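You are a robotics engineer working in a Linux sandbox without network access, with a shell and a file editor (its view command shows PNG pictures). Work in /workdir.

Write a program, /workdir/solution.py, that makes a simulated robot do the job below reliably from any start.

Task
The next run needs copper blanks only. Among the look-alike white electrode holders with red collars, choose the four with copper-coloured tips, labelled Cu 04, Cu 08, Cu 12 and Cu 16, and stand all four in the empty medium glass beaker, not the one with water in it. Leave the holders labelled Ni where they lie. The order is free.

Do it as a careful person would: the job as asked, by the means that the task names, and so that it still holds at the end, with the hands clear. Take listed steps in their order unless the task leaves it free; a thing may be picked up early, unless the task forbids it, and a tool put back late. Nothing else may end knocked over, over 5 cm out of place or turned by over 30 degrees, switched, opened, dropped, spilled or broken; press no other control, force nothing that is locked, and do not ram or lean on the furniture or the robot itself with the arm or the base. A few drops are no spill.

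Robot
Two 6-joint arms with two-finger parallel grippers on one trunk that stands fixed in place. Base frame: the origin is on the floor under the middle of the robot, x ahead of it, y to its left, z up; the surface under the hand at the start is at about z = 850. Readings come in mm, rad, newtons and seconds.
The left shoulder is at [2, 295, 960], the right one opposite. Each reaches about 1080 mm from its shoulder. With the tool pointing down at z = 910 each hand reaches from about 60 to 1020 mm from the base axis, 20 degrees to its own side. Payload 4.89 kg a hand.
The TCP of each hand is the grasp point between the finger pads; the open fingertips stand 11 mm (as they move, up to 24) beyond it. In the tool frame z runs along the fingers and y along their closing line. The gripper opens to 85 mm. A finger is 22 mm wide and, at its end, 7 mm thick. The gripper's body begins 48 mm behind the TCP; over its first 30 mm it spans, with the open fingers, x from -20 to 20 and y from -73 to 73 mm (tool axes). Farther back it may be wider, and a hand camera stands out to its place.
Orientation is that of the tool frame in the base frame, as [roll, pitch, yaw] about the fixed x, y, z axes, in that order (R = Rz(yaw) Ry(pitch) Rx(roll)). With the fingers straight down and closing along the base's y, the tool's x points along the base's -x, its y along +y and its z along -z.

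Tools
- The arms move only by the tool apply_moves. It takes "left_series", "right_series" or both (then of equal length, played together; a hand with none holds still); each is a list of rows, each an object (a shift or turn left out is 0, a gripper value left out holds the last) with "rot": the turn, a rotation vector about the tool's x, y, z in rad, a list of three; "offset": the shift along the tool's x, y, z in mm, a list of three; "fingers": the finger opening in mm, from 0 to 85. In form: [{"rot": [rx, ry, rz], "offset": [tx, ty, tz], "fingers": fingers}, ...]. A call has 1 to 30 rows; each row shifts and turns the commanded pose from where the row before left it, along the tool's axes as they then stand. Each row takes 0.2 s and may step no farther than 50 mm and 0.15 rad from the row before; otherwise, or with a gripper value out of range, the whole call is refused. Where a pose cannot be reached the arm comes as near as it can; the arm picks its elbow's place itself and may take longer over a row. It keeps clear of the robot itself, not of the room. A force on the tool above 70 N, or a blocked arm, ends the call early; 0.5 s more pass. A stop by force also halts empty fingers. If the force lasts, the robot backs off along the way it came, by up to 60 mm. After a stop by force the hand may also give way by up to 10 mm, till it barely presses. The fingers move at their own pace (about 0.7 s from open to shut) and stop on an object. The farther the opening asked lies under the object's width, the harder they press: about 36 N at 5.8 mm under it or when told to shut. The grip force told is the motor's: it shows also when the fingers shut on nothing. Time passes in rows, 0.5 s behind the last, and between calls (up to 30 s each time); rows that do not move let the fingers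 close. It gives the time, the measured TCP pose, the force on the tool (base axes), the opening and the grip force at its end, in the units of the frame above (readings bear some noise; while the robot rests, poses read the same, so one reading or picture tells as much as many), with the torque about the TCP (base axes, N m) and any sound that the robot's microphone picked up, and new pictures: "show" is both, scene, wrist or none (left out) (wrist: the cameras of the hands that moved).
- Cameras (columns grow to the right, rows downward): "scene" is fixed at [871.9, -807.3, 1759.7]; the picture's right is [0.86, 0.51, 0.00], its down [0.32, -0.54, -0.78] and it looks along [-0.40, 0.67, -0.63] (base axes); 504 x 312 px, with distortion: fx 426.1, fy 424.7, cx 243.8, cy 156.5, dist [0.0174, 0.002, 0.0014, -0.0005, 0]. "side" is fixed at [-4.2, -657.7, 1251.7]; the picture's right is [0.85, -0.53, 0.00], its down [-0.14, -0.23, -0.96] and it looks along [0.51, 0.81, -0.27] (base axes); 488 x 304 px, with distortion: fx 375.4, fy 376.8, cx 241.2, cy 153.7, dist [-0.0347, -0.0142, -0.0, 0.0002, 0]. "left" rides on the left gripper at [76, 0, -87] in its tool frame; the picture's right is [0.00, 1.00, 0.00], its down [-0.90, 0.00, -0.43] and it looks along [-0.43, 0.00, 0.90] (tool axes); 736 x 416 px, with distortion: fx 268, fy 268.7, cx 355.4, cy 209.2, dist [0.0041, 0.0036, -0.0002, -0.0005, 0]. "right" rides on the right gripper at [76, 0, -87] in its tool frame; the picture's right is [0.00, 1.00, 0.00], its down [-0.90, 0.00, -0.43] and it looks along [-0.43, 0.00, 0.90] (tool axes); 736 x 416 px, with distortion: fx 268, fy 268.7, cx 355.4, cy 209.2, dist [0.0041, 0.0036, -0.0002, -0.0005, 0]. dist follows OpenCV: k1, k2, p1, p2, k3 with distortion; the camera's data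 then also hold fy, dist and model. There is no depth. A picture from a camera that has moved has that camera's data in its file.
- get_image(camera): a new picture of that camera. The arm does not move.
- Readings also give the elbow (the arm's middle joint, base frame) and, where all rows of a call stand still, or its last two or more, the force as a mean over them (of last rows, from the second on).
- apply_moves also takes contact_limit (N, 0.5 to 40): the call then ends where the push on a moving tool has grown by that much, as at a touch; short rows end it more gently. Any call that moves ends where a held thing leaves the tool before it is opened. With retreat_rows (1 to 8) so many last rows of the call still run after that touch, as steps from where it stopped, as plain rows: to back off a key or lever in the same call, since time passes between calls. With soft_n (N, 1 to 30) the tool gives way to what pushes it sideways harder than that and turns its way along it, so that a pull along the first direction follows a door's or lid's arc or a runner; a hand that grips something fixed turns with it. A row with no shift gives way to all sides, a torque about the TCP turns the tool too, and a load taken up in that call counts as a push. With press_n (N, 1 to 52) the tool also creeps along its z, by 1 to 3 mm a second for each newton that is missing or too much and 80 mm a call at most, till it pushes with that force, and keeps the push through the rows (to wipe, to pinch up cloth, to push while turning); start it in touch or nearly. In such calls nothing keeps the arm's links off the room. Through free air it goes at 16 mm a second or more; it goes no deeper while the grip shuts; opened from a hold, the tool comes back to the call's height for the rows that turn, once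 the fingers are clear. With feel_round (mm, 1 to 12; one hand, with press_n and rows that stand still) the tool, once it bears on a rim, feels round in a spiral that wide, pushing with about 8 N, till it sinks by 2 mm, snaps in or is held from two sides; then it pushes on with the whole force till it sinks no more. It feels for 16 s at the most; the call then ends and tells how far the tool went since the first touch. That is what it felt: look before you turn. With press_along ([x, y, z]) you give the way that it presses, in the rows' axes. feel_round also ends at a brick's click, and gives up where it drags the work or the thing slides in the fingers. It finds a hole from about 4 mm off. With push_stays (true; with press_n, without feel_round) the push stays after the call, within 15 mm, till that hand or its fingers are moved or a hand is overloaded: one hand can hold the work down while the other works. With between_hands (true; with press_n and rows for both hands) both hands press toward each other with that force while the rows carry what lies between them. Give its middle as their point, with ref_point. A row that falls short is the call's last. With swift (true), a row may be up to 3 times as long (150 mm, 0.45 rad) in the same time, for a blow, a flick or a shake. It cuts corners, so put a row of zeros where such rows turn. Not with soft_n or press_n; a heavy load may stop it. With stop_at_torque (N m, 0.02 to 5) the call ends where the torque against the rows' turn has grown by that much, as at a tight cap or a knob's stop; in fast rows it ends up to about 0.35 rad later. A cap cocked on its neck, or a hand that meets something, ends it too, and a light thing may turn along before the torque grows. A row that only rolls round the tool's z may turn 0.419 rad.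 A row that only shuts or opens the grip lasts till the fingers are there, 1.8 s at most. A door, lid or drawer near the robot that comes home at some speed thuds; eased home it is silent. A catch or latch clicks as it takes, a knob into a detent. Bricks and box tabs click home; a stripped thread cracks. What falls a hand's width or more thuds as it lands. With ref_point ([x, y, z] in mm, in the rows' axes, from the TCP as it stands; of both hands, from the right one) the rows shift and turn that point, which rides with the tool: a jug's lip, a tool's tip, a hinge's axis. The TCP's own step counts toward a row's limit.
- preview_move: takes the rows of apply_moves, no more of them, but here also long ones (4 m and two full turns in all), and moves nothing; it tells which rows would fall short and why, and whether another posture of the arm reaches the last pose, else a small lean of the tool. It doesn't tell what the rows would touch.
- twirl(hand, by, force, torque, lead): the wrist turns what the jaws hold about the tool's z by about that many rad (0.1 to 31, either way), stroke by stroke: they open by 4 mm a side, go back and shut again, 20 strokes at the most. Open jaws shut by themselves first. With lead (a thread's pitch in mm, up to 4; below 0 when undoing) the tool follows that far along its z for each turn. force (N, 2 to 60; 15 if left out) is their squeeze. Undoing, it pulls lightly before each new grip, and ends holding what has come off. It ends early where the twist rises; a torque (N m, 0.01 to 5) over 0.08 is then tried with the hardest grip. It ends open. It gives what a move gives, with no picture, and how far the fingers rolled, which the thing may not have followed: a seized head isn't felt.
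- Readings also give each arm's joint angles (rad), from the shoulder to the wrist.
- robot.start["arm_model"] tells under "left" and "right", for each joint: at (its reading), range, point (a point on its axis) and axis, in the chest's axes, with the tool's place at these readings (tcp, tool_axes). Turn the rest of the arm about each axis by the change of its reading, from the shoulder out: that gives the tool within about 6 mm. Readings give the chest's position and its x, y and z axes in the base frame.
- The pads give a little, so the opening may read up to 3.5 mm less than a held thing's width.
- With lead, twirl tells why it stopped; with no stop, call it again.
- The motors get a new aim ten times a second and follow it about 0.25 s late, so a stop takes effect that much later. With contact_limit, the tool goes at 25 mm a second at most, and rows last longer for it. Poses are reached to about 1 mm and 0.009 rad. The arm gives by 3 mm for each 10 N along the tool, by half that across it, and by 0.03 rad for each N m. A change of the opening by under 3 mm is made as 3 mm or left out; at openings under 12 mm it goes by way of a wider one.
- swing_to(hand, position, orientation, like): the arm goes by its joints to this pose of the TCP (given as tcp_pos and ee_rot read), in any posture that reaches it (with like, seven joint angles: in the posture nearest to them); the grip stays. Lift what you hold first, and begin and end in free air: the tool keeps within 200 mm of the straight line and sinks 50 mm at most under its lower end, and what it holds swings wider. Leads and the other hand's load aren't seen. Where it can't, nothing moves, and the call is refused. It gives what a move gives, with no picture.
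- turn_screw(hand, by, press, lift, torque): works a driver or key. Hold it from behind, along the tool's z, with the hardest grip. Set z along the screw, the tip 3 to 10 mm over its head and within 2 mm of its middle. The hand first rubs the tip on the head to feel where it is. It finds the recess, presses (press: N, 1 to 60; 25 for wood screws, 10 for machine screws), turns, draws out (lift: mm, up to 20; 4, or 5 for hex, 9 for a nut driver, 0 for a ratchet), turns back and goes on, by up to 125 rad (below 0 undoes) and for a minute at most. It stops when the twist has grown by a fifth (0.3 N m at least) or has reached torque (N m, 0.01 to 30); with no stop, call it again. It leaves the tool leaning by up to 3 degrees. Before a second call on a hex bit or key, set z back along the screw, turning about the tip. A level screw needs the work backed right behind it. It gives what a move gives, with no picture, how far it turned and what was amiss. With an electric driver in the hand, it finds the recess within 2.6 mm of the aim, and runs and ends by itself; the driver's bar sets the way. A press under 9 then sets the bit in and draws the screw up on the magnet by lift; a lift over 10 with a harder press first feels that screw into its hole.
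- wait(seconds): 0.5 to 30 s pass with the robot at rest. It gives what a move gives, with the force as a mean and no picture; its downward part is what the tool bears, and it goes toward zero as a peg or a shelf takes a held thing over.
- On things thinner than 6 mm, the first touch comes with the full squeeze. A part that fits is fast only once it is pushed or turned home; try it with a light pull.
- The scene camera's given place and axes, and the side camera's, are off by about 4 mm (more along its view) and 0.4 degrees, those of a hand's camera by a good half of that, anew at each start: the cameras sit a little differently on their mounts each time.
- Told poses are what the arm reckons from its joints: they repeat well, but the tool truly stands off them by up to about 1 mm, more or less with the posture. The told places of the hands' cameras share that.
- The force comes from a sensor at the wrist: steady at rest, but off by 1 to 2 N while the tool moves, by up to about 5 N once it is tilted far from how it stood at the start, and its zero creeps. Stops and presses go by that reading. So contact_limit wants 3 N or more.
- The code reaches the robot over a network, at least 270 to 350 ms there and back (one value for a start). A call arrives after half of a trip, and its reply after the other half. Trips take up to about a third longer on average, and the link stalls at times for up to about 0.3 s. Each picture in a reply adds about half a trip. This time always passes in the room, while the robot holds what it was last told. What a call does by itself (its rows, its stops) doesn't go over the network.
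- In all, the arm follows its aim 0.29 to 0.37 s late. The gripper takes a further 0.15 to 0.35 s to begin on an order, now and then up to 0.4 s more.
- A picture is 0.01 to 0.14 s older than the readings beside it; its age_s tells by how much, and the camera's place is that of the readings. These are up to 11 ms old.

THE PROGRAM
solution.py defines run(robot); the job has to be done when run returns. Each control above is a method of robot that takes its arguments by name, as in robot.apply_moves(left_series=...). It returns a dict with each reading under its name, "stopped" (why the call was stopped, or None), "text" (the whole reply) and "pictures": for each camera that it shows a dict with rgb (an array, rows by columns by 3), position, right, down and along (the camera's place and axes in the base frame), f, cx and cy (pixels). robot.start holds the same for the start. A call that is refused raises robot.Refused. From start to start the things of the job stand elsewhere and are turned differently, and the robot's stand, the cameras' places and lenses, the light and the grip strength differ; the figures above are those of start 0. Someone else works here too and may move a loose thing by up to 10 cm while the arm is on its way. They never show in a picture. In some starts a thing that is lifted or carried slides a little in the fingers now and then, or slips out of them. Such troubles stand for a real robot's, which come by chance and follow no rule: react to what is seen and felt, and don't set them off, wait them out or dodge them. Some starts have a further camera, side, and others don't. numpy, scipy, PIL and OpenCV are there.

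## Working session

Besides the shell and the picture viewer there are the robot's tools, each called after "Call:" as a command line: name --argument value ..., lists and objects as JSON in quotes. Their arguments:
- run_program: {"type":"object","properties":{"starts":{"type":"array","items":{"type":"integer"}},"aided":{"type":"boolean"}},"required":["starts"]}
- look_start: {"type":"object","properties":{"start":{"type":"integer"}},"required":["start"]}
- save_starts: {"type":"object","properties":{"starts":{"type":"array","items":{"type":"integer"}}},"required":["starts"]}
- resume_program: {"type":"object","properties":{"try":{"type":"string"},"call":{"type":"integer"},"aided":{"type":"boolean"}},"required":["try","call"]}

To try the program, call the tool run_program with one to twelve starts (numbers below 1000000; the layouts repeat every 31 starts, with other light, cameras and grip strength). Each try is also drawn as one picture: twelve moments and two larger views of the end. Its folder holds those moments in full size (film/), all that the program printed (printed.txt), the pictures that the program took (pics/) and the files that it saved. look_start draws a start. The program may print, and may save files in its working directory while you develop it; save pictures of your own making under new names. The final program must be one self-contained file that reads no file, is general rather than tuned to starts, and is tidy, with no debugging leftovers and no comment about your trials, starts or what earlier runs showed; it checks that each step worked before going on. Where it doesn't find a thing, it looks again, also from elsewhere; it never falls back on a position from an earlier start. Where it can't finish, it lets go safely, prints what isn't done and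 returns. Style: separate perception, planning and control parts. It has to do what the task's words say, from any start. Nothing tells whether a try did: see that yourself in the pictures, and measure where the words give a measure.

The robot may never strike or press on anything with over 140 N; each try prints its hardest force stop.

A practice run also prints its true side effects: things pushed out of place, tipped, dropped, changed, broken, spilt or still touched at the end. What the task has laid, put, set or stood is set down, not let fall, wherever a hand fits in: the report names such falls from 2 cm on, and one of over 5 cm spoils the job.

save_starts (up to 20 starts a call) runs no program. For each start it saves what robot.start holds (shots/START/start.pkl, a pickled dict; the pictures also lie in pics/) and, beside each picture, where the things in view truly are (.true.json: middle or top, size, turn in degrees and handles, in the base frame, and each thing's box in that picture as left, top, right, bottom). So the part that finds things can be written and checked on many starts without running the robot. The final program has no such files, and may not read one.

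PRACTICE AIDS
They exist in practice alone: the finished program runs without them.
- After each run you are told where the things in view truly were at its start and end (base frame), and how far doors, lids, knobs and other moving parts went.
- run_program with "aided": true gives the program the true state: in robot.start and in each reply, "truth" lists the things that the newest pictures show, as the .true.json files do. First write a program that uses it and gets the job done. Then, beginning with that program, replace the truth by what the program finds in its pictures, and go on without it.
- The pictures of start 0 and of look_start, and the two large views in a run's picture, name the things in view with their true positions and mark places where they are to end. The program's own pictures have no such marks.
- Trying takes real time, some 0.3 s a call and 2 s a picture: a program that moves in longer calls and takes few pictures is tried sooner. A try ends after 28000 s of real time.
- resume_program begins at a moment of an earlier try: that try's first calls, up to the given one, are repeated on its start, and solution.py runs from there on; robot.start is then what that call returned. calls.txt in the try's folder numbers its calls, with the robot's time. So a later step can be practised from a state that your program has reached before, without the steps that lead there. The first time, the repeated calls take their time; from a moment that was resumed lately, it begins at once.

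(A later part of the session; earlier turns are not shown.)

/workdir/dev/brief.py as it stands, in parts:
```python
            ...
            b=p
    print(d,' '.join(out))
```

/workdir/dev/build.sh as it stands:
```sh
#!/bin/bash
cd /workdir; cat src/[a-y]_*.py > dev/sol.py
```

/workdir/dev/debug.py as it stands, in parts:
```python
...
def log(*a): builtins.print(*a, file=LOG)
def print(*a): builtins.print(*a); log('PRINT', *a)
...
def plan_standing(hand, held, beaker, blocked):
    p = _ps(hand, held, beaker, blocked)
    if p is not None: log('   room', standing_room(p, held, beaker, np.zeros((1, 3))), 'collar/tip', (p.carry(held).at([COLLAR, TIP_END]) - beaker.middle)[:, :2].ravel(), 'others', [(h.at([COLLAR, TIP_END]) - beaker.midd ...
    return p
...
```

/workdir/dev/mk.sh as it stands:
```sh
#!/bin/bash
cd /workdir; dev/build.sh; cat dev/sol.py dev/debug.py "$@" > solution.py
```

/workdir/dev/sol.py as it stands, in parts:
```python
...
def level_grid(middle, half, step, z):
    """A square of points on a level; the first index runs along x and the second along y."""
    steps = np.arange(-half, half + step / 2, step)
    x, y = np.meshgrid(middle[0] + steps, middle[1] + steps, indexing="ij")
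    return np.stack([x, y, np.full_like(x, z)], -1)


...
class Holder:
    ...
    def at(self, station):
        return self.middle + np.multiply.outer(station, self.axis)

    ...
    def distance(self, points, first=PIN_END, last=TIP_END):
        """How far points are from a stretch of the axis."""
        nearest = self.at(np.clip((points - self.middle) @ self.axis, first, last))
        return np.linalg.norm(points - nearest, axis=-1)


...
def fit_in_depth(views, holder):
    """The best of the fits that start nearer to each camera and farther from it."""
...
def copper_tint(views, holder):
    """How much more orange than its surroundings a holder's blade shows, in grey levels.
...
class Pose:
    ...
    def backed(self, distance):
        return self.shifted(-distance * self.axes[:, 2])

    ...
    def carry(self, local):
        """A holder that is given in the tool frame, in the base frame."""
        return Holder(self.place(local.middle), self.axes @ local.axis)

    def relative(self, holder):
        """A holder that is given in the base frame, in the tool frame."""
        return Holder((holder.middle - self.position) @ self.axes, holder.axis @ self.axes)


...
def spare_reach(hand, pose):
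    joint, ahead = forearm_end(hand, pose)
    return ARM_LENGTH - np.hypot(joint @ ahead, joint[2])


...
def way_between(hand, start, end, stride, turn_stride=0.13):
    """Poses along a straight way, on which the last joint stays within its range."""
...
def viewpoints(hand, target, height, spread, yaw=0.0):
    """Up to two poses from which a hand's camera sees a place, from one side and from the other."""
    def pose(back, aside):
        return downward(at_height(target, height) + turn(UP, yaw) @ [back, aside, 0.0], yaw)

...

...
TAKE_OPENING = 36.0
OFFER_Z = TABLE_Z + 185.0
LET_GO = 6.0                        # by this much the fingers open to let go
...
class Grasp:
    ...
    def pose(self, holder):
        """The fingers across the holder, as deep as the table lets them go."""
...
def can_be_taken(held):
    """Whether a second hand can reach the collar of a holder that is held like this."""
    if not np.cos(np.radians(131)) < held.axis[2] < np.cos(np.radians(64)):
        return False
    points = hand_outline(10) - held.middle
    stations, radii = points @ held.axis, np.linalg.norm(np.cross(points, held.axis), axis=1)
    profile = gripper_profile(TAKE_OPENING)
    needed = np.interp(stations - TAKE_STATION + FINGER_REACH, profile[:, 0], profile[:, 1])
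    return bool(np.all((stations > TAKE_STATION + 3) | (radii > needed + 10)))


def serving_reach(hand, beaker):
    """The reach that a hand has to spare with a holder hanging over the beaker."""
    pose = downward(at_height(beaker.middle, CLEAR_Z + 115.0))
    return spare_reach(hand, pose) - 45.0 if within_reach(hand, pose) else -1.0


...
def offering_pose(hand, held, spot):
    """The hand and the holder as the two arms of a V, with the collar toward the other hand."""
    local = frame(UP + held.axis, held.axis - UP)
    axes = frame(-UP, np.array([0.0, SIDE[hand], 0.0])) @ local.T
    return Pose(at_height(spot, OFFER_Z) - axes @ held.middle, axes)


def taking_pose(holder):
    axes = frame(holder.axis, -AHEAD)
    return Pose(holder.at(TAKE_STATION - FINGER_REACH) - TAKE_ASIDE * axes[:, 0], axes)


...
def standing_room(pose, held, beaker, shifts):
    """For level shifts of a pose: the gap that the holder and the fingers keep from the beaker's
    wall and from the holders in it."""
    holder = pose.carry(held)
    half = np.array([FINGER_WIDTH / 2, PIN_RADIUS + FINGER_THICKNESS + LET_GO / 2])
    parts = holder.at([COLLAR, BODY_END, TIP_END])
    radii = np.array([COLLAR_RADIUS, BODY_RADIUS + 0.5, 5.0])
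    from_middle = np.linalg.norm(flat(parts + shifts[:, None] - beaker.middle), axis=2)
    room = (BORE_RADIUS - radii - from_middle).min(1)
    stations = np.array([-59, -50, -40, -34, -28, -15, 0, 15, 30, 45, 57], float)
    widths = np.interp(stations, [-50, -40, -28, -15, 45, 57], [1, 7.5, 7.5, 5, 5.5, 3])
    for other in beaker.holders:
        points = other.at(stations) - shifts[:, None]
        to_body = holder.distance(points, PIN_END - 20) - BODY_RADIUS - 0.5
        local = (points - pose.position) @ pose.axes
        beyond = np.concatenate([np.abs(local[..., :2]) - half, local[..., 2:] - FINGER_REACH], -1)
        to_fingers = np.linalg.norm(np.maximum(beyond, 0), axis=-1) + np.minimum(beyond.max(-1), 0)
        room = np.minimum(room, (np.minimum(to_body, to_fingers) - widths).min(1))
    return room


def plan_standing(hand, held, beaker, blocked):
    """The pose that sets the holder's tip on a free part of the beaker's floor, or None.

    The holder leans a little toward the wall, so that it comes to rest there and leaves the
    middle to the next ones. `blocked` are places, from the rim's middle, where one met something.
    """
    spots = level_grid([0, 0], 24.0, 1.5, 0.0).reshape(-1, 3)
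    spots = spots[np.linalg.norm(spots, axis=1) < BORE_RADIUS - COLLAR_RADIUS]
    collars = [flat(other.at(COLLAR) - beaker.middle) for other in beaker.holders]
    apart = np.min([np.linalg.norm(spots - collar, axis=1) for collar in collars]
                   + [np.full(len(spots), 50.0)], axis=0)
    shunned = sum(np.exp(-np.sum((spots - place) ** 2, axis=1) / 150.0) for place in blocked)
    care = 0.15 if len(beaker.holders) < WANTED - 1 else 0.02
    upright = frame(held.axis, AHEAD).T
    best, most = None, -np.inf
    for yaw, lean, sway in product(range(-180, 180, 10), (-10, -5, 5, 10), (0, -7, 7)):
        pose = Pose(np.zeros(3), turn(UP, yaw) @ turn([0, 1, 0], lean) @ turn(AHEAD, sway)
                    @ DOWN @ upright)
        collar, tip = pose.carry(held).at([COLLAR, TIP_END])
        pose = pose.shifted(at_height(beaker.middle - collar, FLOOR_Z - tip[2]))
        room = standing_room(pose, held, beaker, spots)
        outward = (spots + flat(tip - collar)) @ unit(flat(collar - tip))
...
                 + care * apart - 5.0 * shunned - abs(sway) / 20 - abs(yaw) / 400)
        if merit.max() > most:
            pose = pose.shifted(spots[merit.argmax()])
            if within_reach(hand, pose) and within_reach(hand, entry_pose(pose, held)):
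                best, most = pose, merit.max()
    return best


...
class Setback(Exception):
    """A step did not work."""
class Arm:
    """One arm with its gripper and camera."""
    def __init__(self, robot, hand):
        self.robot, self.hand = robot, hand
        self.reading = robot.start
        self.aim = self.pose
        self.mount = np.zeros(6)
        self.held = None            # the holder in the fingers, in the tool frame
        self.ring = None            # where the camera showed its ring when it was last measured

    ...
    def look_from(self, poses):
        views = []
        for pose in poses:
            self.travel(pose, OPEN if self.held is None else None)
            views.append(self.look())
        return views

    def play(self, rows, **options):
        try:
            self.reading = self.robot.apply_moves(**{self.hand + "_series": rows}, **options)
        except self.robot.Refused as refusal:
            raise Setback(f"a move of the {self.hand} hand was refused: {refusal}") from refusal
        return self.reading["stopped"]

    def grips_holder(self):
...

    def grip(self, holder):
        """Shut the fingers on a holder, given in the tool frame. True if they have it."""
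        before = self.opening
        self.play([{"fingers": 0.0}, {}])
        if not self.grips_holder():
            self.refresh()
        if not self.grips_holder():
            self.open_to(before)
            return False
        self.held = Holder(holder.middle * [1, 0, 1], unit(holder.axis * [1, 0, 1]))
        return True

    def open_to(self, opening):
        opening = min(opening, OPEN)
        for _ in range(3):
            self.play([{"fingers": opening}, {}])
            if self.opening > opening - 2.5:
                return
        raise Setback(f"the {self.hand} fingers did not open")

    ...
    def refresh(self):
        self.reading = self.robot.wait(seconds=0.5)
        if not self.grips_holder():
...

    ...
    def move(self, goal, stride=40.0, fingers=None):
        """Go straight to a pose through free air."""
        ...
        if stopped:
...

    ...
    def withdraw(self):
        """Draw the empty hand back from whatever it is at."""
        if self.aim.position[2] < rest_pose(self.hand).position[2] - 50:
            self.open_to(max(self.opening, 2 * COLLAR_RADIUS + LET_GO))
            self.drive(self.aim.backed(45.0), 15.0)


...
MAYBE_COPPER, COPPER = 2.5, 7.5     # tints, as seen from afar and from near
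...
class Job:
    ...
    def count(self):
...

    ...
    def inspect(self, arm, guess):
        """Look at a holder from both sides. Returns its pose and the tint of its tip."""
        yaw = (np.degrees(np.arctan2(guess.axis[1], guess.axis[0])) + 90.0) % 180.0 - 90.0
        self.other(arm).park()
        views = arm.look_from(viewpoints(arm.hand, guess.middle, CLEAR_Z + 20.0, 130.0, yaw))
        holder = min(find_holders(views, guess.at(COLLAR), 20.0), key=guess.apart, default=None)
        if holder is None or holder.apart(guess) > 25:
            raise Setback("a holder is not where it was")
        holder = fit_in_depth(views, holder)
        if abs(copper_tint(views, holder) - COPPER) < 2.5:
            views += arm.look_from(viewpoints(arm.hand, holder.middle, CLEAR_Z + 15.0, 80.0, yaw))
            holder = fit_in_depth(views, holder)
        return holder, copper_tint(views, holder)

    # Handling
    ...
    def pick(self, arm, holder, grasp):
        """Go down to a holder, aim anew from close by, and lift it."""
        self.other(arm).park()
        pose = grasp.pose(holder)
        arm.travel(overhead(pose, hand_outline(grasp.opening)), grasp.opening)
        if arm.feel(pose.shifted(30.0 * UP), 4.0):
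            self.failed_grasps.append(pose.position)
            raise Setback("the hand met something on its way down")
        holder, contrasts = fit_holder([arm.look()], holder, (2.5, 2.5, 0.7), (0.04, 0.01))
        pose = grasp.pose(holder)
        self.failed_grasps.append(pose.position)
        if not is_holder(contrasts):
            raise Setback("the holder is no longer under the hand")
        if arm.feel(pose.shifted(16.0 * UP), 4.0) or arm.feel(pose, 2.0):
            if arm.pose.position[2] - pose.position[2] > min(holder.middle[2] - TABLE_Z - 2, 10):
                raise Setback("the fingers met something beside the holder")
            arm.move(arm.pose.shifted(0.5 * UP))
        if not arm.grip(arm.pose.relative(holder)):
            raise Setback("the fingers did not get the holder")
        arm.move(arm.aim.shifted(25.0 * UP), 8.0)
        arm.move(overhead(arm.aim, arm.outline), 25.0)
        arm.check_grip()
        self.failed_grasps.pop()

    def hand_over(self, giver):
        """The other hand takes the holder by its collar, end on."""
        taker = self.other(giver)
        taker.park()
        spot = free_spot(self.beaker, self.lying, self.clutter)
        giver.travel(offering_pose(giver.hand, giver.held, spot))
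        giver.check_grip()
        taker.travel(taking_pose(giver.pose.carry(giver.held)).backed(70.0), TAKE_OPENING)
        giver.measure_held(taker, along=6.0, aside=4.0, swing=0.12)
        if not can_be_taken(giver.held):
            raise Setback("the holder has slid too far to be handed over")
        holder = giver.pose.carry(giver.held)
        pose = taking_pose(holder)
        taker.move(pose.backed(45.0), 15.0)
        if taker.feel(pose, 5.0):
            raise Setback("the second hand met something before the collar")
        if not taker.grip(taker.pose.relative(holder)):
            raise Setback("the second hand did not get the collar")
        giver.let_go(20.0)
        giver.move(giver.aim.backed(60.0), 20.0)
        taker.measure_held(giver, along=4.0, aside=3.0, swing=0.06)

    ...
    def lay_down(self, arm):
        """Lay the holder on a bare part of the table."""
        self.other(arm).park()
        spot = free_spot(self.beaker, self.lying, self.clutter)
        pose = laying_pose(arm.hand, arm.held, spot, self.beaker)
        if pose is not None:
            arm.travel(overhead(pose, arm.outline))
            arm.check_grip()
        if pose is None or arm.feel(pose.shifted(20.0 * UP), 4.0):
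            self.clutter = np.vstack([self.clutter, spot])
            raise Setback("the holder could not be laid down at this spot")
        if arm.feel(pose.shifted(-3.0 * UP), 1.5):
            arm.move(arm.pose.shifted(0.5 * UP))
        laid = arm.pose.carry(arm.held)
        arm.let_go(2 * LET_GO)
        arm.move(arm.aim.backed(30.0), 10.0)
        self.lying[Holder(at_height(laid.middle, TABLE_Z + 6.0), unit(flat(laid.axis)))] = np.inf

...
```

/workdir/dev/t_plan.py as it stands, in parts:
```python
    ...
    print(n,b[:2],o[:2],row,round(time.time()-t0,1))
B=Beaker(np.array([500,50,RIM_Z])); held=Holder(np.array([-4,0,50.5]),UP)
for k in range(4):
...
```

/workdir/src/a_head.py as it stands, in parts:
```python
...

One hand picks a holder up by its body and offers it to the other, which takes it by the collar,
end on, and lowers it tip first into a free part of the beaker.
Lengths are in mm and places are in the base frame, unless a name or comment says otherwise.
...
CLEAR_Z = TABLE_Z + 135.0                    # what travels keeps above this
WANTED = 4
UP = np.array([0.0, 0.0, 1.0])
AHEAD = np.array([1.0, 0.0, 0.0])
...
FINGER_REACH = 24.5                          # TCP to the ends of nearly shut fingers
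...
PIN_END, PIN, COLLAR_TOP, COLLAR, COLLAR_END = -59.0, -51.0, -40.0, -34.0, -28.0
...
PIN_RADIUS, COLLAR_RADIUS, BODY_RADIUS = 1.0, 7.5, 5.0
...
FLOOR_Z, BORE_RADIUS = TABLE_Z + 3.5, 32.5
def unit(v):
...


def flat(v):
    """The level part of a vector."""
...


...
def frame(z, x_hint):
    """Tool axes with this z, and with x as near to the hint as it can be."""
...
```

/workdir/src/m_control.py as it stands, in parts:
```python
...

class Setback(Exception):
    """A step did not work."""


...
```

View /workdir/view/b.png

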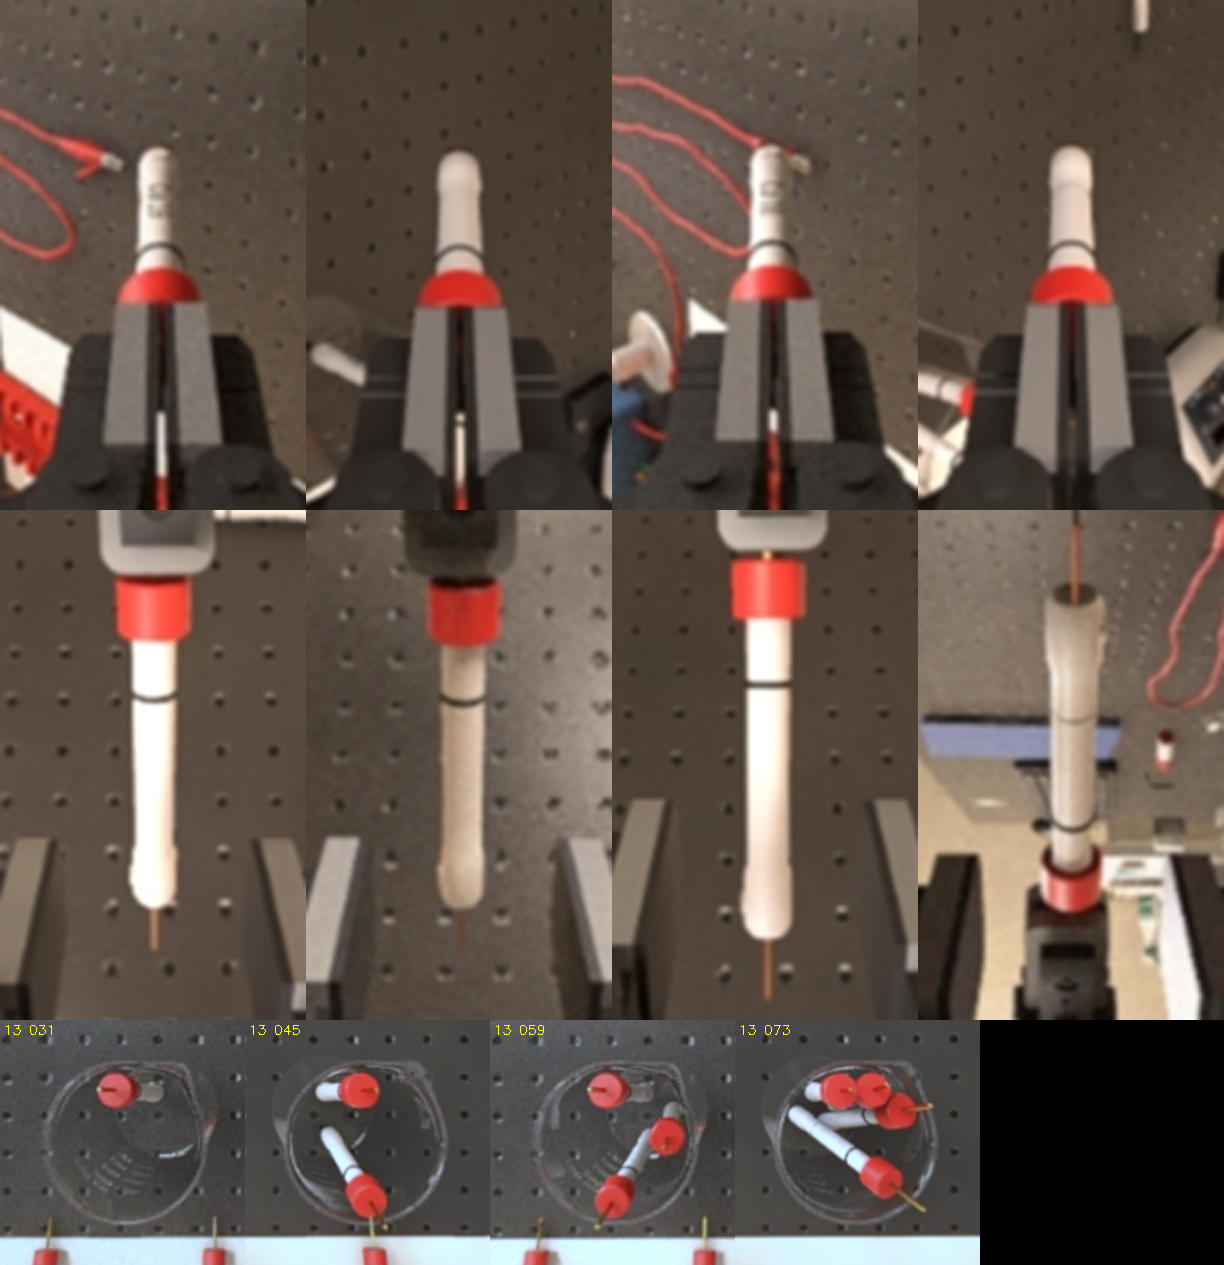

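```bash
cd /workdir && python3 - <<'E'
def sub(f,a,b):
    s=open(f).read(); assert s.count(a)==1,(f,a); open(f,'w').write(s.replace(a,b))
f='src/a_head.py'
sub(f,'''One hand picks a holder up by its body and offers it to the other, which takes it by the collar,
end on, and lowers it tip first into a free part of the beaker.''','''One hand picks a holder up by its body and offers it to the other, which takes it end on by its
contact pin and lowers it tip first onto the beaker's floor, so that no finger goes into the glass.''')
f='src/g_grasp.py'
sub(f,'''TAKE_STATION = -43.0                # the fingertips that take a collar end on reach this far
TAKE_ASIDE = 0.0                   # the collar's place between them, along the tool's x
TAKE_OPENING = 36.0
''','''TAKE_STATION = COLLAR_TOP - 3.0     # the fingertips that take a pin end on reach this far
TAKE_OPENING = 32.0
''')
sub(f,'can reach the collar of a holder','can reach the pin of a holder')
sub(f,'''CLEAR_Z + 115.0))
    return spare_reach(hand, pose) - 45.0''','''CLEAR_Z + 132.0))
    return spare_reach(hand, pose) - 35.0''')
sub(f,'with the collar toward the other hand','with the pin toward the other hand')
sub(f,'''    axes = frame(holder.axis, -AHEAD)
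    return Pose(holder.at(TAKE_STATION - FINGER_REACH) - TAKE_ASIDE * axes[:, 0], axes)
''','''    return Pose(holder.at(TAKE_STATION - FINGER_REACH), frame(holder.axis, -AHEAD))
''')
sub(f,'''    """For level shifts of a pose: the gap that the holder and the fingers keep from the beaker's
    wall and from the holders in it."""''','''    """For level shifts of a pose: the gap that the holder keeps from the beaker's wall, and the
    one that it and the fingers keep from the holders in the beaker."""''')
sub(f,'''    room = (BORE_RADIUS - radii - from_middle).min(1)
''','''    to_wall, to_others = (BORE_RADIUS - radii - from_middle).min(1), np.inf
''')
sub(f,'''holder.distance(points, PIN_END - 20) - BODY_RADIUS - 0.5
''','''np.minimum(holder.distance(points, PIN_END - 20) - BODY_RADIUS - 0.5,
                             holder.distance(points, PIN_END - 20, COLLAR_END) - COLLAR_RADIUS)
''')
sub(f,'''        room = np.minimum(room, (np.minimum(to_body, to_fingers) - widths).min(1))
    return room
''','''        to_others = np.minimum(to_others, (np.minimum(to_body, to_fingers) - widths).min(1))
    return to_wall, to_others
''')
sub(f,'''    care = 0.15 if len(beaker.holders) < WANTED - 1 else 0.02
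''','')
sub(f,'''        room = standing_room(pose, held, beaker, spots)
        outward = (spots + flat(tip - collar)) @ unit(flat(collar - tip))
        merit = (np.minimum(room, 3.0) + 0.3 * np.minimum(room, 7.0) + care * outward
                 + care * apart - 5.0 * shunned - abs(sway) / 20 - abs(yaw) / 400)
''','''        to_wall, to_others = standing_room(pose, held, beaker, spots)
        leaning = unit(flat(collar - tip))
        outward, askew = (spots + flat(tip - collar)) @ leaning, spots @ np.cross(UP, leaning)
        merit = (1.5 * np.minimum(to_wall, 4.0) + np.minimum(to_others, 5.0) + 0.2 * outward
                 - 0.15 * np.abs(askew) + 0.1 * apart - 5.0 * shunned - abs(sway) / 8
                 - abs(yaw) / 400)
''')
sub(f,'spots = level_grid([0, 0], 24.0, 1.5, 0.0)','spots = level_grid([0, 0], 24.0, 1.2, 0.0)')
f='src/m_control.py'
sub(f,'''        self.ring = None ''','''        self.width = 0.0            # its width where they grip it
        self.ring = None ''')
sub(f,'''    def grips_holder(self):
        return -5 < self.opening < 2 * COLLAR_RADIUS + 2

    def grip(self, holder):
        """Shut the fingers on a holder, given in the tool frame. True if they have it."""
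        before = self.opening
        self.play([{"fingers": 0.0}, {}])
        if not self.grips_holder():
            self.refresh()
        if not self.grips_holder():
            self.open_to(before)
            return False
        self.held = Holder(holder.middle * [1, 0, 1], unit(holder.axis * [1, 0, 1]))
        return True
''','''    def grip(self, holder, radius):
        """Shut the fingers on a part of a holder. True if they feel a part of that radius."""
        before = self.opening
        self.play([{"fingers": 0.0}, {}])
        self.refresh()
        if not radius < self.opening < 2 * radius + 3.5:
            self.open_to(before)
            return False
        local = self.pose.relative(holder)
        self.held = Holder(local.middle * [1, 0, 1], unit(local.axis * [1, 0, 1]))
        self.width = self.opening
        return True
''')
sub(f,'''        if not self.grips_holder():
            self.held = None''','''        if self.opening < 0.4 * self.width:
            self.held = None''')
sub(f,'2 * COLLAR_RADIUS + LET_GO','2 * LET_GO')
f='src/n_job.py'
sub(f,'''        if not arm.grip(arm.pose.relative(holder)):''','''        if not arm.grip(holder, COLLAR_RADIUS if grasp.station == COLLAR else BODY_RADIUS):''')
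sub(f,'by its collar, end on','by its pin, end on')
sub(f,'''something before the collar")
        if not taker.grip(taker.pose.relative(holder)):
            raise Setback("the second hand did not get the collar")
''','''something before the pin")
        if not taker.grip(holder, PIN_RADIUS):
            taker.move(pose.backed(4.0))
            if not taker.grip(holder, PIN_RADIUS):
                raise Setback("the second hand did not get the pin")
''')
sub(f,'''        if abs(copper_tint(views, holder) - COPPER) < 2.5:
            views += arm.look_from(viewpoints(arm.hand, holder.middle, CLEAR_Z + 15.0, 80.0, yaw))
            holder = fit_in_depth(views, holder)
        return holder, copper_tint(views, holder)
''','''        tint = copper_tint(views, holder)
        if abs(tint - COPPER) < 2.5:
            views += arm.look_from(viewpoints(arm.hand, holder.middle, CLEAR_Z + 15.0, 80.0, yaw))
            holder = fit_in_depth(views, holder)
            tint = copper_tint(views, holder)
        return holder, tint
''')
f='dev/debug.py'
sub(f,"standing_room(p, held, beaker, np.zeros((1, 3))),","'%.1f/%.1f' % tuple(np.min(x) for x in standing_room(p, held, beaker, np.zeros((1, 3)))),")
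f='dev/brief.py'
sub(f,"    print(d,","    T=[l for l in L if l.startswith('      T ')]\n    if T: out.append('tilts '+' '.join(re.findall(r\"\\('e', \\[.*?\\], (\\d+)\",T[-1])))\n    print(d,")
sub('dev/t_plan.py','[-4,0,50.5]','[0,0,67.5]')
E
dev/mk.sh; awk 'length>100' dev/sol.py; python3 dev/t_plan.py | sed 's/array//g'
```

```text
0 [496.0, 49.0] [0. 0.] ['r f1 t0 s0 o30  c112', 'l f1 t0 s0 o30  c45', 'l f1 t0 s-3 o30  c20', 'r f1 t0 s-3 o30  c111'] 0.6
1 [546.0, -38.0] [50.  0.] ['r f1 t0 s0 o30  c67', 'l f1 t0 s0 o30  c126', 'l f1 t0 s-3 o30  c86', 'r f1 t0 s-3 o30  c36'] 0.6
2 [579.0, -42.0] [50. 50.] ['r f1 t0 s0 o30  c83', 'l f1 t0 s0 o30  c187', 'l f1 t0 s-3 o30  c124', 'r f-1 t0 s-3 o30  c51'] 0.7
3 [562.0, 233.0] [0. 0.] ['r f1 t0 s0 o30  c301', 'r f1 t0 s0 o30  c58', 'r f1 t0 s-3 o30  c59', 'r f1 t0 s-3 o30  c251'] 0.5
4 [501.0, -98.0] [  0. -50.] ['r f1 t0 s0 o30  c70', 'l f1 t0 s0 o30  c137', 'l f1 t0 s-3 o30  c93', 'r f1 t0 s-3 o30  c26'] 0.6
5 [550.0, 182.0] [ 0. 50.] ['r f1 t0 s0 o30  c210', 'r f1 t0 s0 o30  c52', 'r f-1 t0 s-3 o30  c32', 'r f1 t0 s-3 o30  c160'] 0.7
6 [498.0, -16.0] [  0. -50.] ['r f1 t0 s0 o30  c103', 'l f1 t0 s0 o30  c59', 'l f1 t0 s-3 o30  c26', 'r f1 t0 s-3 o30  c96'] 0.6
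7 [547.0, -135.0] [ 50. -50.] ['r f1 t0 s0 o30  c54', 'l f1 t0 s0 o30  c172', 'l f1 t0 s-3 o30  c129', 'r f1 t0 s-3 o30  c14'] 0.7
8 [496.0, -80.0] [  0. -50.] ['r f1 t0 s0 o30  c69', 'l f1 t0 s0 o30  c118', 'l f1 t0 s-3 o30  c78', 'r f1 t0 s-3 o30  c42'] 0.6
9 [513.0, -78.0] [0. 0.] ['r f1 t0 s0 o30  c71', 'l f1 t0 s0 o30  c169', 'l f1 t0 s-3 o30  c118', 'r f1 t10 s0 o30  c26'] 0.6
10 [490.0, 7.0] [0. 0.] ['r f1 t0 s0 o30  c80', 'l f1 t0 s0 o30  c81', 'l f1 t0 s-3 o30  c51', 'r f1 t0 s-3 o30  c75'] 0.6
11 [505.0, 92.0] [0. 0.] ['r f1 t0 s0 o30  c151', 'l f1 t0 s0 o30  c21', 'l f1 t10 s0 o30  c32', 'r f1 t0 s-3 o30  c149'] 0.6
12 [471.0, -54.0] [  0. -50.] ['r f1 t0 s0 o30  c58', 'l f1 t0 s0 o30  c87', 'l f1 t0 s-3 o30  c71', 'r f1 t0 s-3 o30  c77'] 0.6
13 [532.0, 68.0] [0. 0.] ['r f1 t0 s0 o30  c151', 'l f1 t0 s0 o30  c57', 'l f-1 t0 s-3 o30  c50', 'r f1 t0 s-3 o30  c116'] 0.7
14 [485.0, -60.0] [  0. -50.] ['r f1 t0 s0 o30  c67', 'l f1 t0 s0 o30  c96', 'l f1 t0 s-3 o30  c67', 'r f1 t0 s-3 o30  c64'] 0.6
15 [506.0, 127.0] [50.  0.] ['r f1 t0 s0 o30  c159', 'l f1 t-20 s-34 o30 RELAY c15', 'l f1 t0 s-3 o30  c52', 'r f1 t0 s-3 o30  c198'] 0.8
16 [539.0, -11.0] [50. 50.] ['r f1 t0 s0 o30  c57', 'l f1 t0 s0 o30  c147', 'l f1 t0 s-3 o30  c109', 'r f1 t0 s-3 o30  c28'] 0.6
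17 [579.0, 135.0] [  0. -50.] ['r f1 t0 s0 o30  c270', 'r f1 t0 s0 o30  c68', 'r f1 t0 s-3 o30  c20', 'r f1 t0 s-3 o30  c200'] 0.6
18 [488.0, -3.0] [  0. -50.] ['r f1 t0 s0 o30  c105', 'l f1 t0 s0 o30  c43', 'l f1 t0 s-3 o30  c27', 'r f1 t0 s-3 o30  c112'] 0.6
19 [514.0, 3.0] [0. 0.] ['r f1 t0 s0 o30  c98', 'l f1 t0 s0 o30  c94', 'l f1 t0 s-3 o30  c41', 'r f1 t0 s-3 o30  c61'] 0.6
[-20.4    3.6    1.15] [-12.42   2.19 -91.5 ] [-0.98  0.17 -0.09] (([4.28]), inf) 0.12251877784729004
[20.4  -3.6   1.15] [ 12.42  -2.19 -91.5 ] [-0.98  0.17  0.09] (([4.28]), ([17.06])) 1.5068273544311523
[ -3.6  -20.4    1.15] [ -2.19 -12.42 -91.5 ] [-0.17 -0.98 -0.09] (([4.28]), ([8.98])) 2.7445132732391357
[ 3.6  20.4   1.15] [  2.19  12.42 -91.5 ] [-0.17 -0.98  0.09] (([4.28]), ([8.98])) 3.641308307647705
```

```bash
cd /workdir && python3 - <<'E'
def sub(f,a,b):
    s=open(f).read(); assert s.count(a)>=1,(f,a); open(f,'w').write(s.replace(a,b))
f='src/m_control.py'
sub(f,'''    def grip(self, holder, radius):
        """Shut the fingers on a part of a holder. True if they feel a part of that radius."""''','''    def grip(self, holder, widths):
        """Shut the fingers on a part of a holder. True if it feels as wide as it should."""''')
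sub(f,'radius < self.opening < 2 * radius + 3.5','min(widths) < self.opening < max(widths)')
sub(f,'''class Setback(Exception):''','''PIN_WIDTHS, BODY_WIDTHS = (0.9, 5.0), (5.0, 17.0)       # as the fingers may read them


class Setback(Exception):''')
f='src/n_job.py'
sub(f,'COLLAR_RADIUS if grasp.station == COLLAR else BODY_RADIUS','BODY_WIDTHS')
sub(f,'holder, PIN_RADIUS','holder, PIN_WIDTHS')
E
dev/mk.sh; python3 -c "import ast;ast.parse(open('solution.py').read())"
```

```text
(no output)
```

Call:
run_program --starts '[45,3,77,33,67,38]' --aided true

```text
start 45: the program ran to its end; ended at 523 s after 253 calls; force stops 0; side effects: none; picture: runs/010_start45/film.png
truly, at the start (base frame, mm): electrode holder middle [431.0, 140.0, 856.0], turned -90.0 degrees; medium beaker middle [485.0, -60.0, 898.0], turned 137.0 degrees; electrode holder middle [371.0, -180.0, 856.0], turned -90.0 degrees; electrode holder middle [660.0, 50.0, 870.0], turned -90.0 degrees; electrode holder middle [660.0, -166.0, 870.0], turned -90.0 degrees; webcam middle [689.0, -448.0, 909.0], turned -90.0 degrees; purge tube connector middle [779.0, 330.0, 1019.0], turned -90.0 degrees; red crocodile clip middle [471.0, -271.0, 855.0], turned 0.0 degrees; stirring speed knob middle [711.0, 307.0, 922.0], turned to 0.0 degrees (shut 0.0, open 280.0); heat knob middle [711.0, 353.0, 922.0], turned to 0.0 degrees (shut 0.0, open 280.0); green crocodile clip middle [814.0, 278.0, 998.0], turned -90.0 degrees; red lead middle [545.0, -462.0, 852.0]; electrode holder middle [371.0, 280.0, 856.0], turned -90.0 degrees; purge tube middle [814.0, 377.0, 1049.0]; paper strip middle [647.0, -118.0, 850.0], its own corners [[619.0, 154.0, 850.0], [618.0, -391.0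, 850.0], [676.0, -391.0, 850.0], [677.0, 154.0, 850.0]], 100% lying open; cell cap middle [845.0, 330.0, 1024.0], turned -90.0 degrees
truly, at the end (base frame, mm): electrode holder middle [478.0, -79.0, 913.0], turned 70.0 degrees; medium beaker middle [485.0, -60.0, 898.0], turned 137.0 degrees; electrode holder middle [504.0, -64.0, 912.0], turned 170.0 degrees; electrode holder middle [488.0, -41.0, 913.0], turned 80.0 degrees; electrode holder middle [464.0, -58.0, 913.0], turned 170.0 degrees; electrode holder middle [371.0, 280.0, 856.0], turned -90.0 degrees; red crocodile clip middle [471.0, -271.0, 855.0], turned 0.0 degrees; red lead middle [545.0, -462.0, 852.0]
truly, parts that move: stirring speed knob turns from 0 (shut) to 280 (open) degrees: 0 at the start, 0 to 0 on the way, 0 at the end; heat knob turns from 0 (shut) to 280 (open) degrees: 0 at the start, 0 to 0 on the way, 0 at the end; boss head clamp slides from -40 (shut) to 60 (open) mm: -0 at the start, -0 to -0 on the way, -0 at the end; clamp thumb screw turns from 0 (shut) to 180 (open) degrees: 0 at the start, 0 to 0 on the way, 0 at the end; potentiostat power button slides from 0 (shut) to 2 (open) mm: -0 at the start, -0 to -0 on the way, -0 at the end; potentiostat run button slides from 0 (shut) to 2 (open) mm: -0 at the start, -0 to -0 on the way, -0 at the end
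Done: 4 copper holders stand in the beaker.

start 3: the program ran to its end; ended at 514 s after 248 calls; force stops 0; side effects: none; picture: runs/010_start3/film.png
truly, at the start (base frame, mm): electrode holder middle [431.0, 190.0, 856.0], turned -90.0 degrees; medium beaker middle [562.0, 233.0, 898.0], turned -44.0 degrees; electrode holder middle [371.0, -130.0, 856.0], turned -90.0 degrees; electrode holder middle [660.0, 100.0, 870.0], turned -90.0 degrees; electrode holder middle [660.0, -116.0, 870.0], turned -90.0 degrees; stirring speed knob middle [711.0, 357.0, 922.0], turned to 0.0 degrees (shut 0.0, open 280.0); purge tube connector middle [779.0, 380.0, 1019.0], turned -90.0 degrees; electrode holder middle [371.0, 330.0, 856.0], turned -90.0 degrees; red crocodile clip middle [471.0, -221.0, 855.0], turned 0.0 degrees; heat knob middle [711.0, 403.0, 922.0], turned to 0.0 degrees (shut 0.0, open 280.0); green crocodile clip middle [814.0, 328.0, 998.0], turned -90.0 degrees; webcam middle [689.0, -398.0, 909.0], turned -90.0 degrees; purge tube middle [814.0, 427.0, 1049.0]; cell cap middle [845.0, 380.0, 1024.0], turned -90.0 degrees; red lead middle [545.0, -412.0, 852.0]; paper strip middle [647.0, -68.0, 850.0], its own corners [[619.0, 204.0, 850.0], [618.0, -341.0, 850.0], [676.0, -341.0, 850.0], [677.0, 204.0, 850.0]], 100% lying open
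truly, at the end (base frame, mm): electrode holder middle [541.0, 235.0, 913.0], turned 170.0 degrees; medium beaker middle [562.0, 233.0, 898.0], turned -44.0 degrees; electrode holder middle [566.0, 251.0, 912.0], turned -100.0 degrees; electrode holder middle [555.0, 214.0, 913.0], turned -110.0 degrees; electrode holder middle [580.0, 228.0, 912.0], turned 170.0 degrees; electrode holder middle [371.0, 330.0, 856.0], turned -90.0 degrees; red crocodile clip middle [471.0, -221.0, 855.0], turned 0.0 degrees; red lead middle [545.0, -412.0, 852.0]
truly, parts that move: stirring speed knob turns from 0 (shut) to 280 (open) degrees: 0 at the start, 0 to 0 on the way, 0 at the end; heat knob turns from 0 (shut) to 280 (open) degrees: 0 at the start, 0 to 0 on the way, 0 at the end; clamp thumb screw turns from 0 (shut) to 180 (open) degrees: 0 at the start, 0 to 0 on the way, 0 at the end; potentiostat power button slides from 0 (shut) to 2 (open) mm: -0 at the start, -0 to -0 on the way, -0 at the end; potentiostat run button slides from 0 (shut) to 2 (open) mm: -0 at the start, -0 to -0 on the way, -0 at the end; boss head clamp slides from -40 (shut) to 60 (open) mm: -0 at the start, -0 to -0 on the way, -0 at the end
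Done: 4 copper holders stand in the beaker.

start 77: the program ran to its end; ended at 563 s after 274 calls; force stops 0; side effects: none; picture: runs/010_start77/film.png
truly, at the start (base frame, mm): electrode holder middle [481.0, 190.0, 856.0], turned -90.0 degrees; medium beaker middle [506.0, 127.0, 898.0], turned -81.0 degrees; electrode holder middle [421.0, -130.0, 856.0], turned -90.0 degrees; electrode holder middle [710.0, 100.0, 870.0], turned -90.0 degrees; electrode holder middle [710.0, -116.0, 870.0], turned -90.0 degrees; electrode holder middle [421.0, 330.0, 856.0], turned -90.0 degrees; stirring speed knob middle [761.0, 357.0, 922.0], turned to 0.0 degrees (shut 0.0, open 280.0); purge tube connector middle [829.0, 380.0, 1019.0], turned -90.0 degrees; red crocodile clip middle [521.0, -221.0, 855.0], turned 0.0 degrees; heat knob middle [761.0, 403.0, 922.0], turned to 0.0 degrees (shut 0.0, open 280.0); green crocodile clip middle [864.0, 328.0, 998.0], turned -90.0 degrees; electrode holder middle [710.0, -8.0, 870.0], turned -90.0 degrees; purge tube middle [864.0, 427.0, 1049.0]; cell cap middle [895.0, 380.0, 1024.0], turned -90.0 degrees
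truly, at the end (base frame, mm): electrode holder middle [499.0, 107.0, 913.0], turned -111.0 degrees; medium beaker middle [506.0, 127.0, 898.0], turned -81.0 degrees; electrode holder middle [485.0, 129.0, 913.0], turned 170.0 degrees; electrode holder middle [509.0, 147.0, 913.0], turned 80.0 degrees; electrode holder middle [524.0, 122.0, 912.0], turned 170.0 degrees; electrode holder middle [421.0, 330.0, 856.0], turned -90.0 degrees; red crocodile clip middle [521.0, -221.0, 855.0], turned 0.0 degrees; red lead middle [595.0, -412.0, 852.0]
truly, parts that move: stirring speed knob turns from 0 (shut) to 280 (open) degrees: 0 at the start, 0 to 0 on the way, 0 at the end; heat knob turns from 0 (shut) to 280 (open) degrees: 0 at the start, 0 to 0 on the way, 0 at the end; potentiostat power button slides from 0 (shut) to 2 (open) mm: -0 at the start, -0 to -0 on the way, -0 at the end; potentiostat run button slides from 0 (shut) to 2 (open) mm: -0 at the start, -0 to -0 on the way, -0 at the end
Done: 4 copper holders stand in the beaker.

start 33: the program ran to its end; ended at 515 s after 248 calls; force stops 0; side effects: none; picture: runs/010_start33/film.png
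truly, at the start (base frame, mm): electrode holder middle [481.0, 240.0, 856.0], turned -90.0 degrees; medium beaker middle [579.0, -42.0, 898.0], turned 53.0 degrees; electrode holder middle [421.0, -80.0, 856.0], turned -90.0 degrees; electrode holder middle [710.0, 150.0, 870.0], turned -90.0 degrees; electrode holder middle [710.0, -66.0, 870.0], turned -90.0 degrees; red crocodile clip middle [521.0, -171.0, 855.0], turned 0.0 degrees; electrode holder middle [421.0, 380.0, 856.0], turned -90.0 degrees; purge tube connector middle [829.0, 430.0, 1019.0], turned -90.0 degrees; stirring speed knob middle [761.0, 407.0, 922.0], turned to 0.0 degrees (shut 0.0, open 280.0); webcam middle [739.0, -348.0, 909.0], turned -90.0 degrees; red lead middle [595.0, -362.0, 852.0]; heat knob middle [761.0, 453.0, 922.0], turned to 0.0 degrees (shut 0.0, open 280.0); green crocodile clip middle [864.0, 378.0, 998.0], turned -90.0 degrees; purge tube middle [864.0, 477.0, 1049.0]; cell cap middle [895.0, 430.0, 1024.0], turned -90.0 degrees; paper strip middle [697.0, -18.0, 850.0], its own corners [[669.0, 254.0, 850.0], [668.0, -291.0, 850.0], [726.0, -291.0, 850.0], [727.0, 254.0, 850.0]], 100% lying open
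truly, at the end (base frame, mm): electrode holder middle [584.0, -23.0, 913.0], turned 80.0 degrees; medium beaker middle [579.0, -42.0, 898.0], turned 53.0 degrees; electrode holder middle [560.0, -41.0, 913.0], turned 170.0 degrees; electrode holder middle [598.0, -44.0, 912.0], turned -10.0 degrees; electrode holder middle [579.0, -62.0, 913.0], turned -100.0 degrees; electrode holder middle [421.0, 380.0, 856.0], turned -90.0 degrees; red crocodile clip middle [521.0, -171.0, 855.0], turned 0.0 degrees; notebook middle [380.0, -645.0, 856.0], turned -94.0 degrees; red lead middle [595.0, -362.0, 852.0]
truly, parts that move: stirring speed knob turns from 0 (shut) to 280 (open) degrees: 0 at the start, 0 to 0 on the way, 0 at the end; heat knob turns from 0 (shut) to 280 (open) degrees: 0 at the start, 0 to 0 on the way, 0 at the end; potentiostat run button slides from 0 (shut) to 2 (open) mm: -0 at the start, -0 to -0 on the way, -0 at the end; potentiostat power button slides from 0 (shut) to 2 (open) mm: -0 at the start, -0 to -0 on the way, -0 at the end
Done: 4 copper holders stand in the beaker.

start 67: the program ran to its end; ended at 524 s after 248 calls; force stops 0; side effects: none; picture: runs/010_start67/film.png
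truly, at the start (base frame, mm): electrode holder middle [431.0, 240.0, 856.0], turned -90.0 degrees; medium beaker middle [550.0, 182.0, 898.0], turned 0.0 degrees; electrode holder middle [371.0, -80.0, 856.0], turned -90.0 degrees; electrode holder middle [660.0, 150.0, 870.0], turned -90.0 degrees; electrode holder middle [660.0, -66.0, 870.0], turned -90.0 degrees; purge tube connector middle [779.0, 430.0, 1019.0], turned -90.0 degrees; stirring speed knob middle [711.0, 407.0, 922.0], turned to 0.0 degrees (shut 0.0, open 280.0); heat knob middle [711.0, 453.0, 922.0], turned to 0.0 degrees (shut 0.0, open 280.0); purge tube middle [814.0, 477.0, 1049.0]; red crocodile clip middle [471.0, -171.0, 855.0], turned 0.0 degrees; electrode holder middle [371.0, 380.0, 856.0], turned -90.0 degrees; green crocodile clip middle [814.0, 378.0, 998.0], turned -90.0 degrees; cell cap middle [845.0, 430.0, 1024.0], turned -90.0 degrees; glass cell middle [858.0, 423.0, 988.0], turned -90.0 degrees; vent tube connector middle [845.0, 467.0, 1004.0], turned -90.0 degrees; paper strip middle [647.0, -18.0, 850.0], its own corners [[619.0, 254.0, 850.0], [618.0, -291.0, 850.0], [676.0, -291.0, 850.0], [677.0, 254.0, 850.0]], 100% lying open
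truly, at the end (base frame, mm): electrode holder middle [556.0, 201.0, 912.0], turned -100.0 degrees; medium beaker middle [550.0, 182.0, 898.0], turned 0.0 degrees; electrode holder middle [569.0, 177.0, 913.0], turned 170.0 degrees; electrode holder middle [549.0, 162.0, 913.0], turned -100.0 degrees; electrode holder middle [530.0, 182.0, 913.0], turned 170.0 degrees; electrode holder middle [371.0, 380.0, 856.0], turned -90.0 degrees; red crocodile clip middle [471.0, -171.0, 855.0], turned 0.0 degrees; red lead middle [545.0, -362.0, 852.0]; notebook middle [330.0, -645.0, 856.0], turned -94.0 degrees
truly, parts that move: stirring speed knob turns from 0 (shut) to 280 (open) degrees: 0 at the start, 0 to 0 on the way, 0 at the end; heat knob turns from 0 (shut) to 280 (open) degrees: 0 at the start, 0 to 0 on the way, 0 at the end; potentiostat power button slides from 0 (shut) to 2 (open) mm: -0 at the start, -0 to -0 on the way, -0 at the end; potentiostat run button slides from 0 (shut) to 2 (open) mm: -0 at the start, -0 to -0 on the way, -0 at the end
Done: 4 copper holders stand in the beaker.

start 38: the program ran to its end; ended at 499 s after 247 calls; force stops 0; side effects: none; picture: runs/010_start38/film.png
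truly, at the start (base frame, mm): electrode holder middle [481.0, 140.0, 856.0], turned -90.0 degrees; medium beaker middle [547.0, -135.0, 898.0], turned -104.0 degrees; electrode holder middle [421.0, -180.0, 856.0], turned -90.0 degrees; electrode holder middle [710.0, 50.0, 870.0], turned -90.0 degrees; electrode holder middle [710.0, -166.0, 870.0], turned -90.0 degrees; electrode holder middle [421.0, 280.0, 856.0], turned -90.0 degrees; red crocodile clip middle [521.0, -271.0, 855.0], turned 0.0 degrees; stirring speed knob middle [761.0, 307.0, 922.0], turned to 0.0 degrees (shut 0.0, open 280.0)
truly, at the end (base frame, mm): electrode holder middle [568.0, -139.0, 913.0], turned -10.0 degrees; medium beaker middle [547.0, -135.0, 898.0], turned -104.0 degrees; electrode holder middle [543.0, -155.0, 913.0], turned -100.0 degrees; electrode holder middle [552.0, -115.0, 913.0], turned 80.0 degrees; electrode holder middle [527.0, -132.0, 913.0], turned 170.0 degrees; electrode holder middle [421.0, 280.0, 856.0], turned -90.0 degrees; red crocodile clip middle [521.0, -271.0, 855.0], turned 0.0 degrees; red lead middle [595.0, -462.0, 852.0]
truly, parts that move: stirring speed knob turns from 0 (shut) to 280 (open) degrees: 0 at the start, 0 to 0 on the way, 0 at the end; heat knob turns from 0 (shut) to 280 (open) degrees: 0 at the start, 0 to 0 on the way, 0 at the end; potentiostat power button slides from 0 (shut) to 2 (open) mm: -0 at the start, -0 to -0 on the way, -0 at the end; potentiostat run button slides from 0 (shut) to 2 (open) mm: -0 at the start, -0 to -0 on the way, -0 at the end
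Done: 4 copper holders stand in the beaker.
```

```bash
cd /workdir; python3 dev/brief.py runs/010_*
```

```text
runs/010_start3 
  SURVEY rim0.44 n0 
  P cu16.56 righ,1,0,0,30 H d[-3,0,2] S n0 room4.3/inf touch3.97 n1 
  P cu14.31 righ,1,0,-3,30 H S n1 room4.3/24.0 touch3.76 n2 
  P cu15.02 righ,1,0,0,30 H S n2 room4.3/10.5 touch4.43 n3 
  P cu12.47 righ,1,0,-3,30 H d[-3,0,1] S n3 room4.0/4.5 touch5.03 n4 <Done: 4 copper holders stand in the beaker.> tilts 4 9 6 9
runs/010_start33 
  SURVEY n0 
  P cu15.32 righ,1,0,0,30 H S n0 room4.3/inf touch5.46 n1 
  P cu16.86 left,1,0,-3,30 H S n1 room4.3/13.4 touch4.57 n2 
  P cu17.20 left,1,0,0,30 H S n2 room4.3/7.5 touch4.6 n3 
  P cu13.78 righ,-1,0,-3,30 H d[0,0,3] S n3 room4.3/4.9 touch3.3 n4 <Done: 4 copper holders stand in the beaker.> tilts 8 8 9 8
runs/010_start38 
  SURVEY n0 
  P cu13.06 righ,1,0,-3,30 H S n0 room4.3/inf touch5.39 n1 
  P cu22.47 left,1,0,0,30 H S n1 room4.3/19.2 touch5.87 n2 
  P cu14.45 righ,1,0,0,30 H S n2 room4.3/9.0 touch5.58 n3 
  P cu17.86 left,1,0,-3,30 H S n3 room4.3/10.5 touch5.36 n4 <Done: 4 copper holders stand in the beaker.> tilts 5 7 5 6
runs/010_start45 
  SURVEY n0 
  P cu15.26 righ,1,0,-3,30 H S n0 room4.3/inf touch5.25 n1 
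  P cu15.14 righ,1,0,0,30 H S n1 room4.3/19.9 touch5.57 n2 
  P cu15.13 left,1,0,-3,30 H S n2 room4.3/9.3 touch4.96 n3 
  P cu15.09 left,1,0,0,30 H S n3 room4.5/5.1 touch7.16 n4 <Done: 4 copper holders stand in the beaker.> tilts 6 8 7 5
runs/010_start67 
  SURVEY n0 
  P cu17.24 righ,1,0,-3,30 H S n0 room4.3/inf touch6.05 n1 
  P cu15.69 righ,1,0,0,30 H S n1 room4.3/18.6 touch7.52 n2 
  P cu15.92 righ,1,0,0,30 H S n2 room4.3/10.2 touch5.64 n3 
  P cu15.13 righ,-1,0,-3,30 H d[-3,1,4] S n3 room4.3/5.7 touch7.34 n4 <Done: 4 copper holders stand in the beaker.> tilts 8 7 7 7
runs/010_start77 
  SURVEY n0 
  P cu13.45 righ,1,0,0,30 H S n0 room4.3/inf touch4.29 n1 
  P cu16.30 righ,1,0,-3,30 H S n1 room4.3/22.3 touch4.07 n2 
  P cu12.77 left,1,0,-3,30 H S n2 room4.3/9.7 touch4.91 n3 
  P cu11.11 left,1,-20,-34.,30 LAY touch2.28 
  P cu15.28 righ,1,0,0,30 H S n3 room4.0/4.8 touch4.78 n4 <Done: 4 copper holders stand in the beaker.> tilts 5 5 5 9
```

```bash
cd /workdir && rm -rf dev/src_v2 && cp -r src dev/src_v2 && cat > dev/x2.py <<'E'
# practice only: drop the holder at random moments
_RNG = [None]; DROPS = [0]
_drive = Arm.drive
def drive(self, goal, stride, fingers=None, **o):
    if _RNG[0] is None: _RNG[0] = np.random.default_rng(int(self.robot.start['pictures']['scene']['rgb'].sum()))
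    other_holds = False
    if self.held is not None and DROPS[0] < 4 and _RNG[0].random() < 0.13:
        DROPS[0] += 1
        way = way_between(self.hand, self.aim, goal, 5.0); mid = way[_RNG[0].integers(len(way))]
        s = _drive(self, mid, stride, fingers, **o)
        if s: return s
        log('PRINT DROP', self.hand, TAG[0], 'w', self.opening, self.pose.carry(self.held).middle.round())
        self.play([{"fingers": self.opening + 14}, {}]); self.play([{"fingers": 0.0}, {}])
        return 'the held thing left the tool'
    return _drive(self, goal, stride, fingers, **o)
Arm.drive = drive
E
dev/mk.sh dev/x2.py
```

```text
(no output)
```

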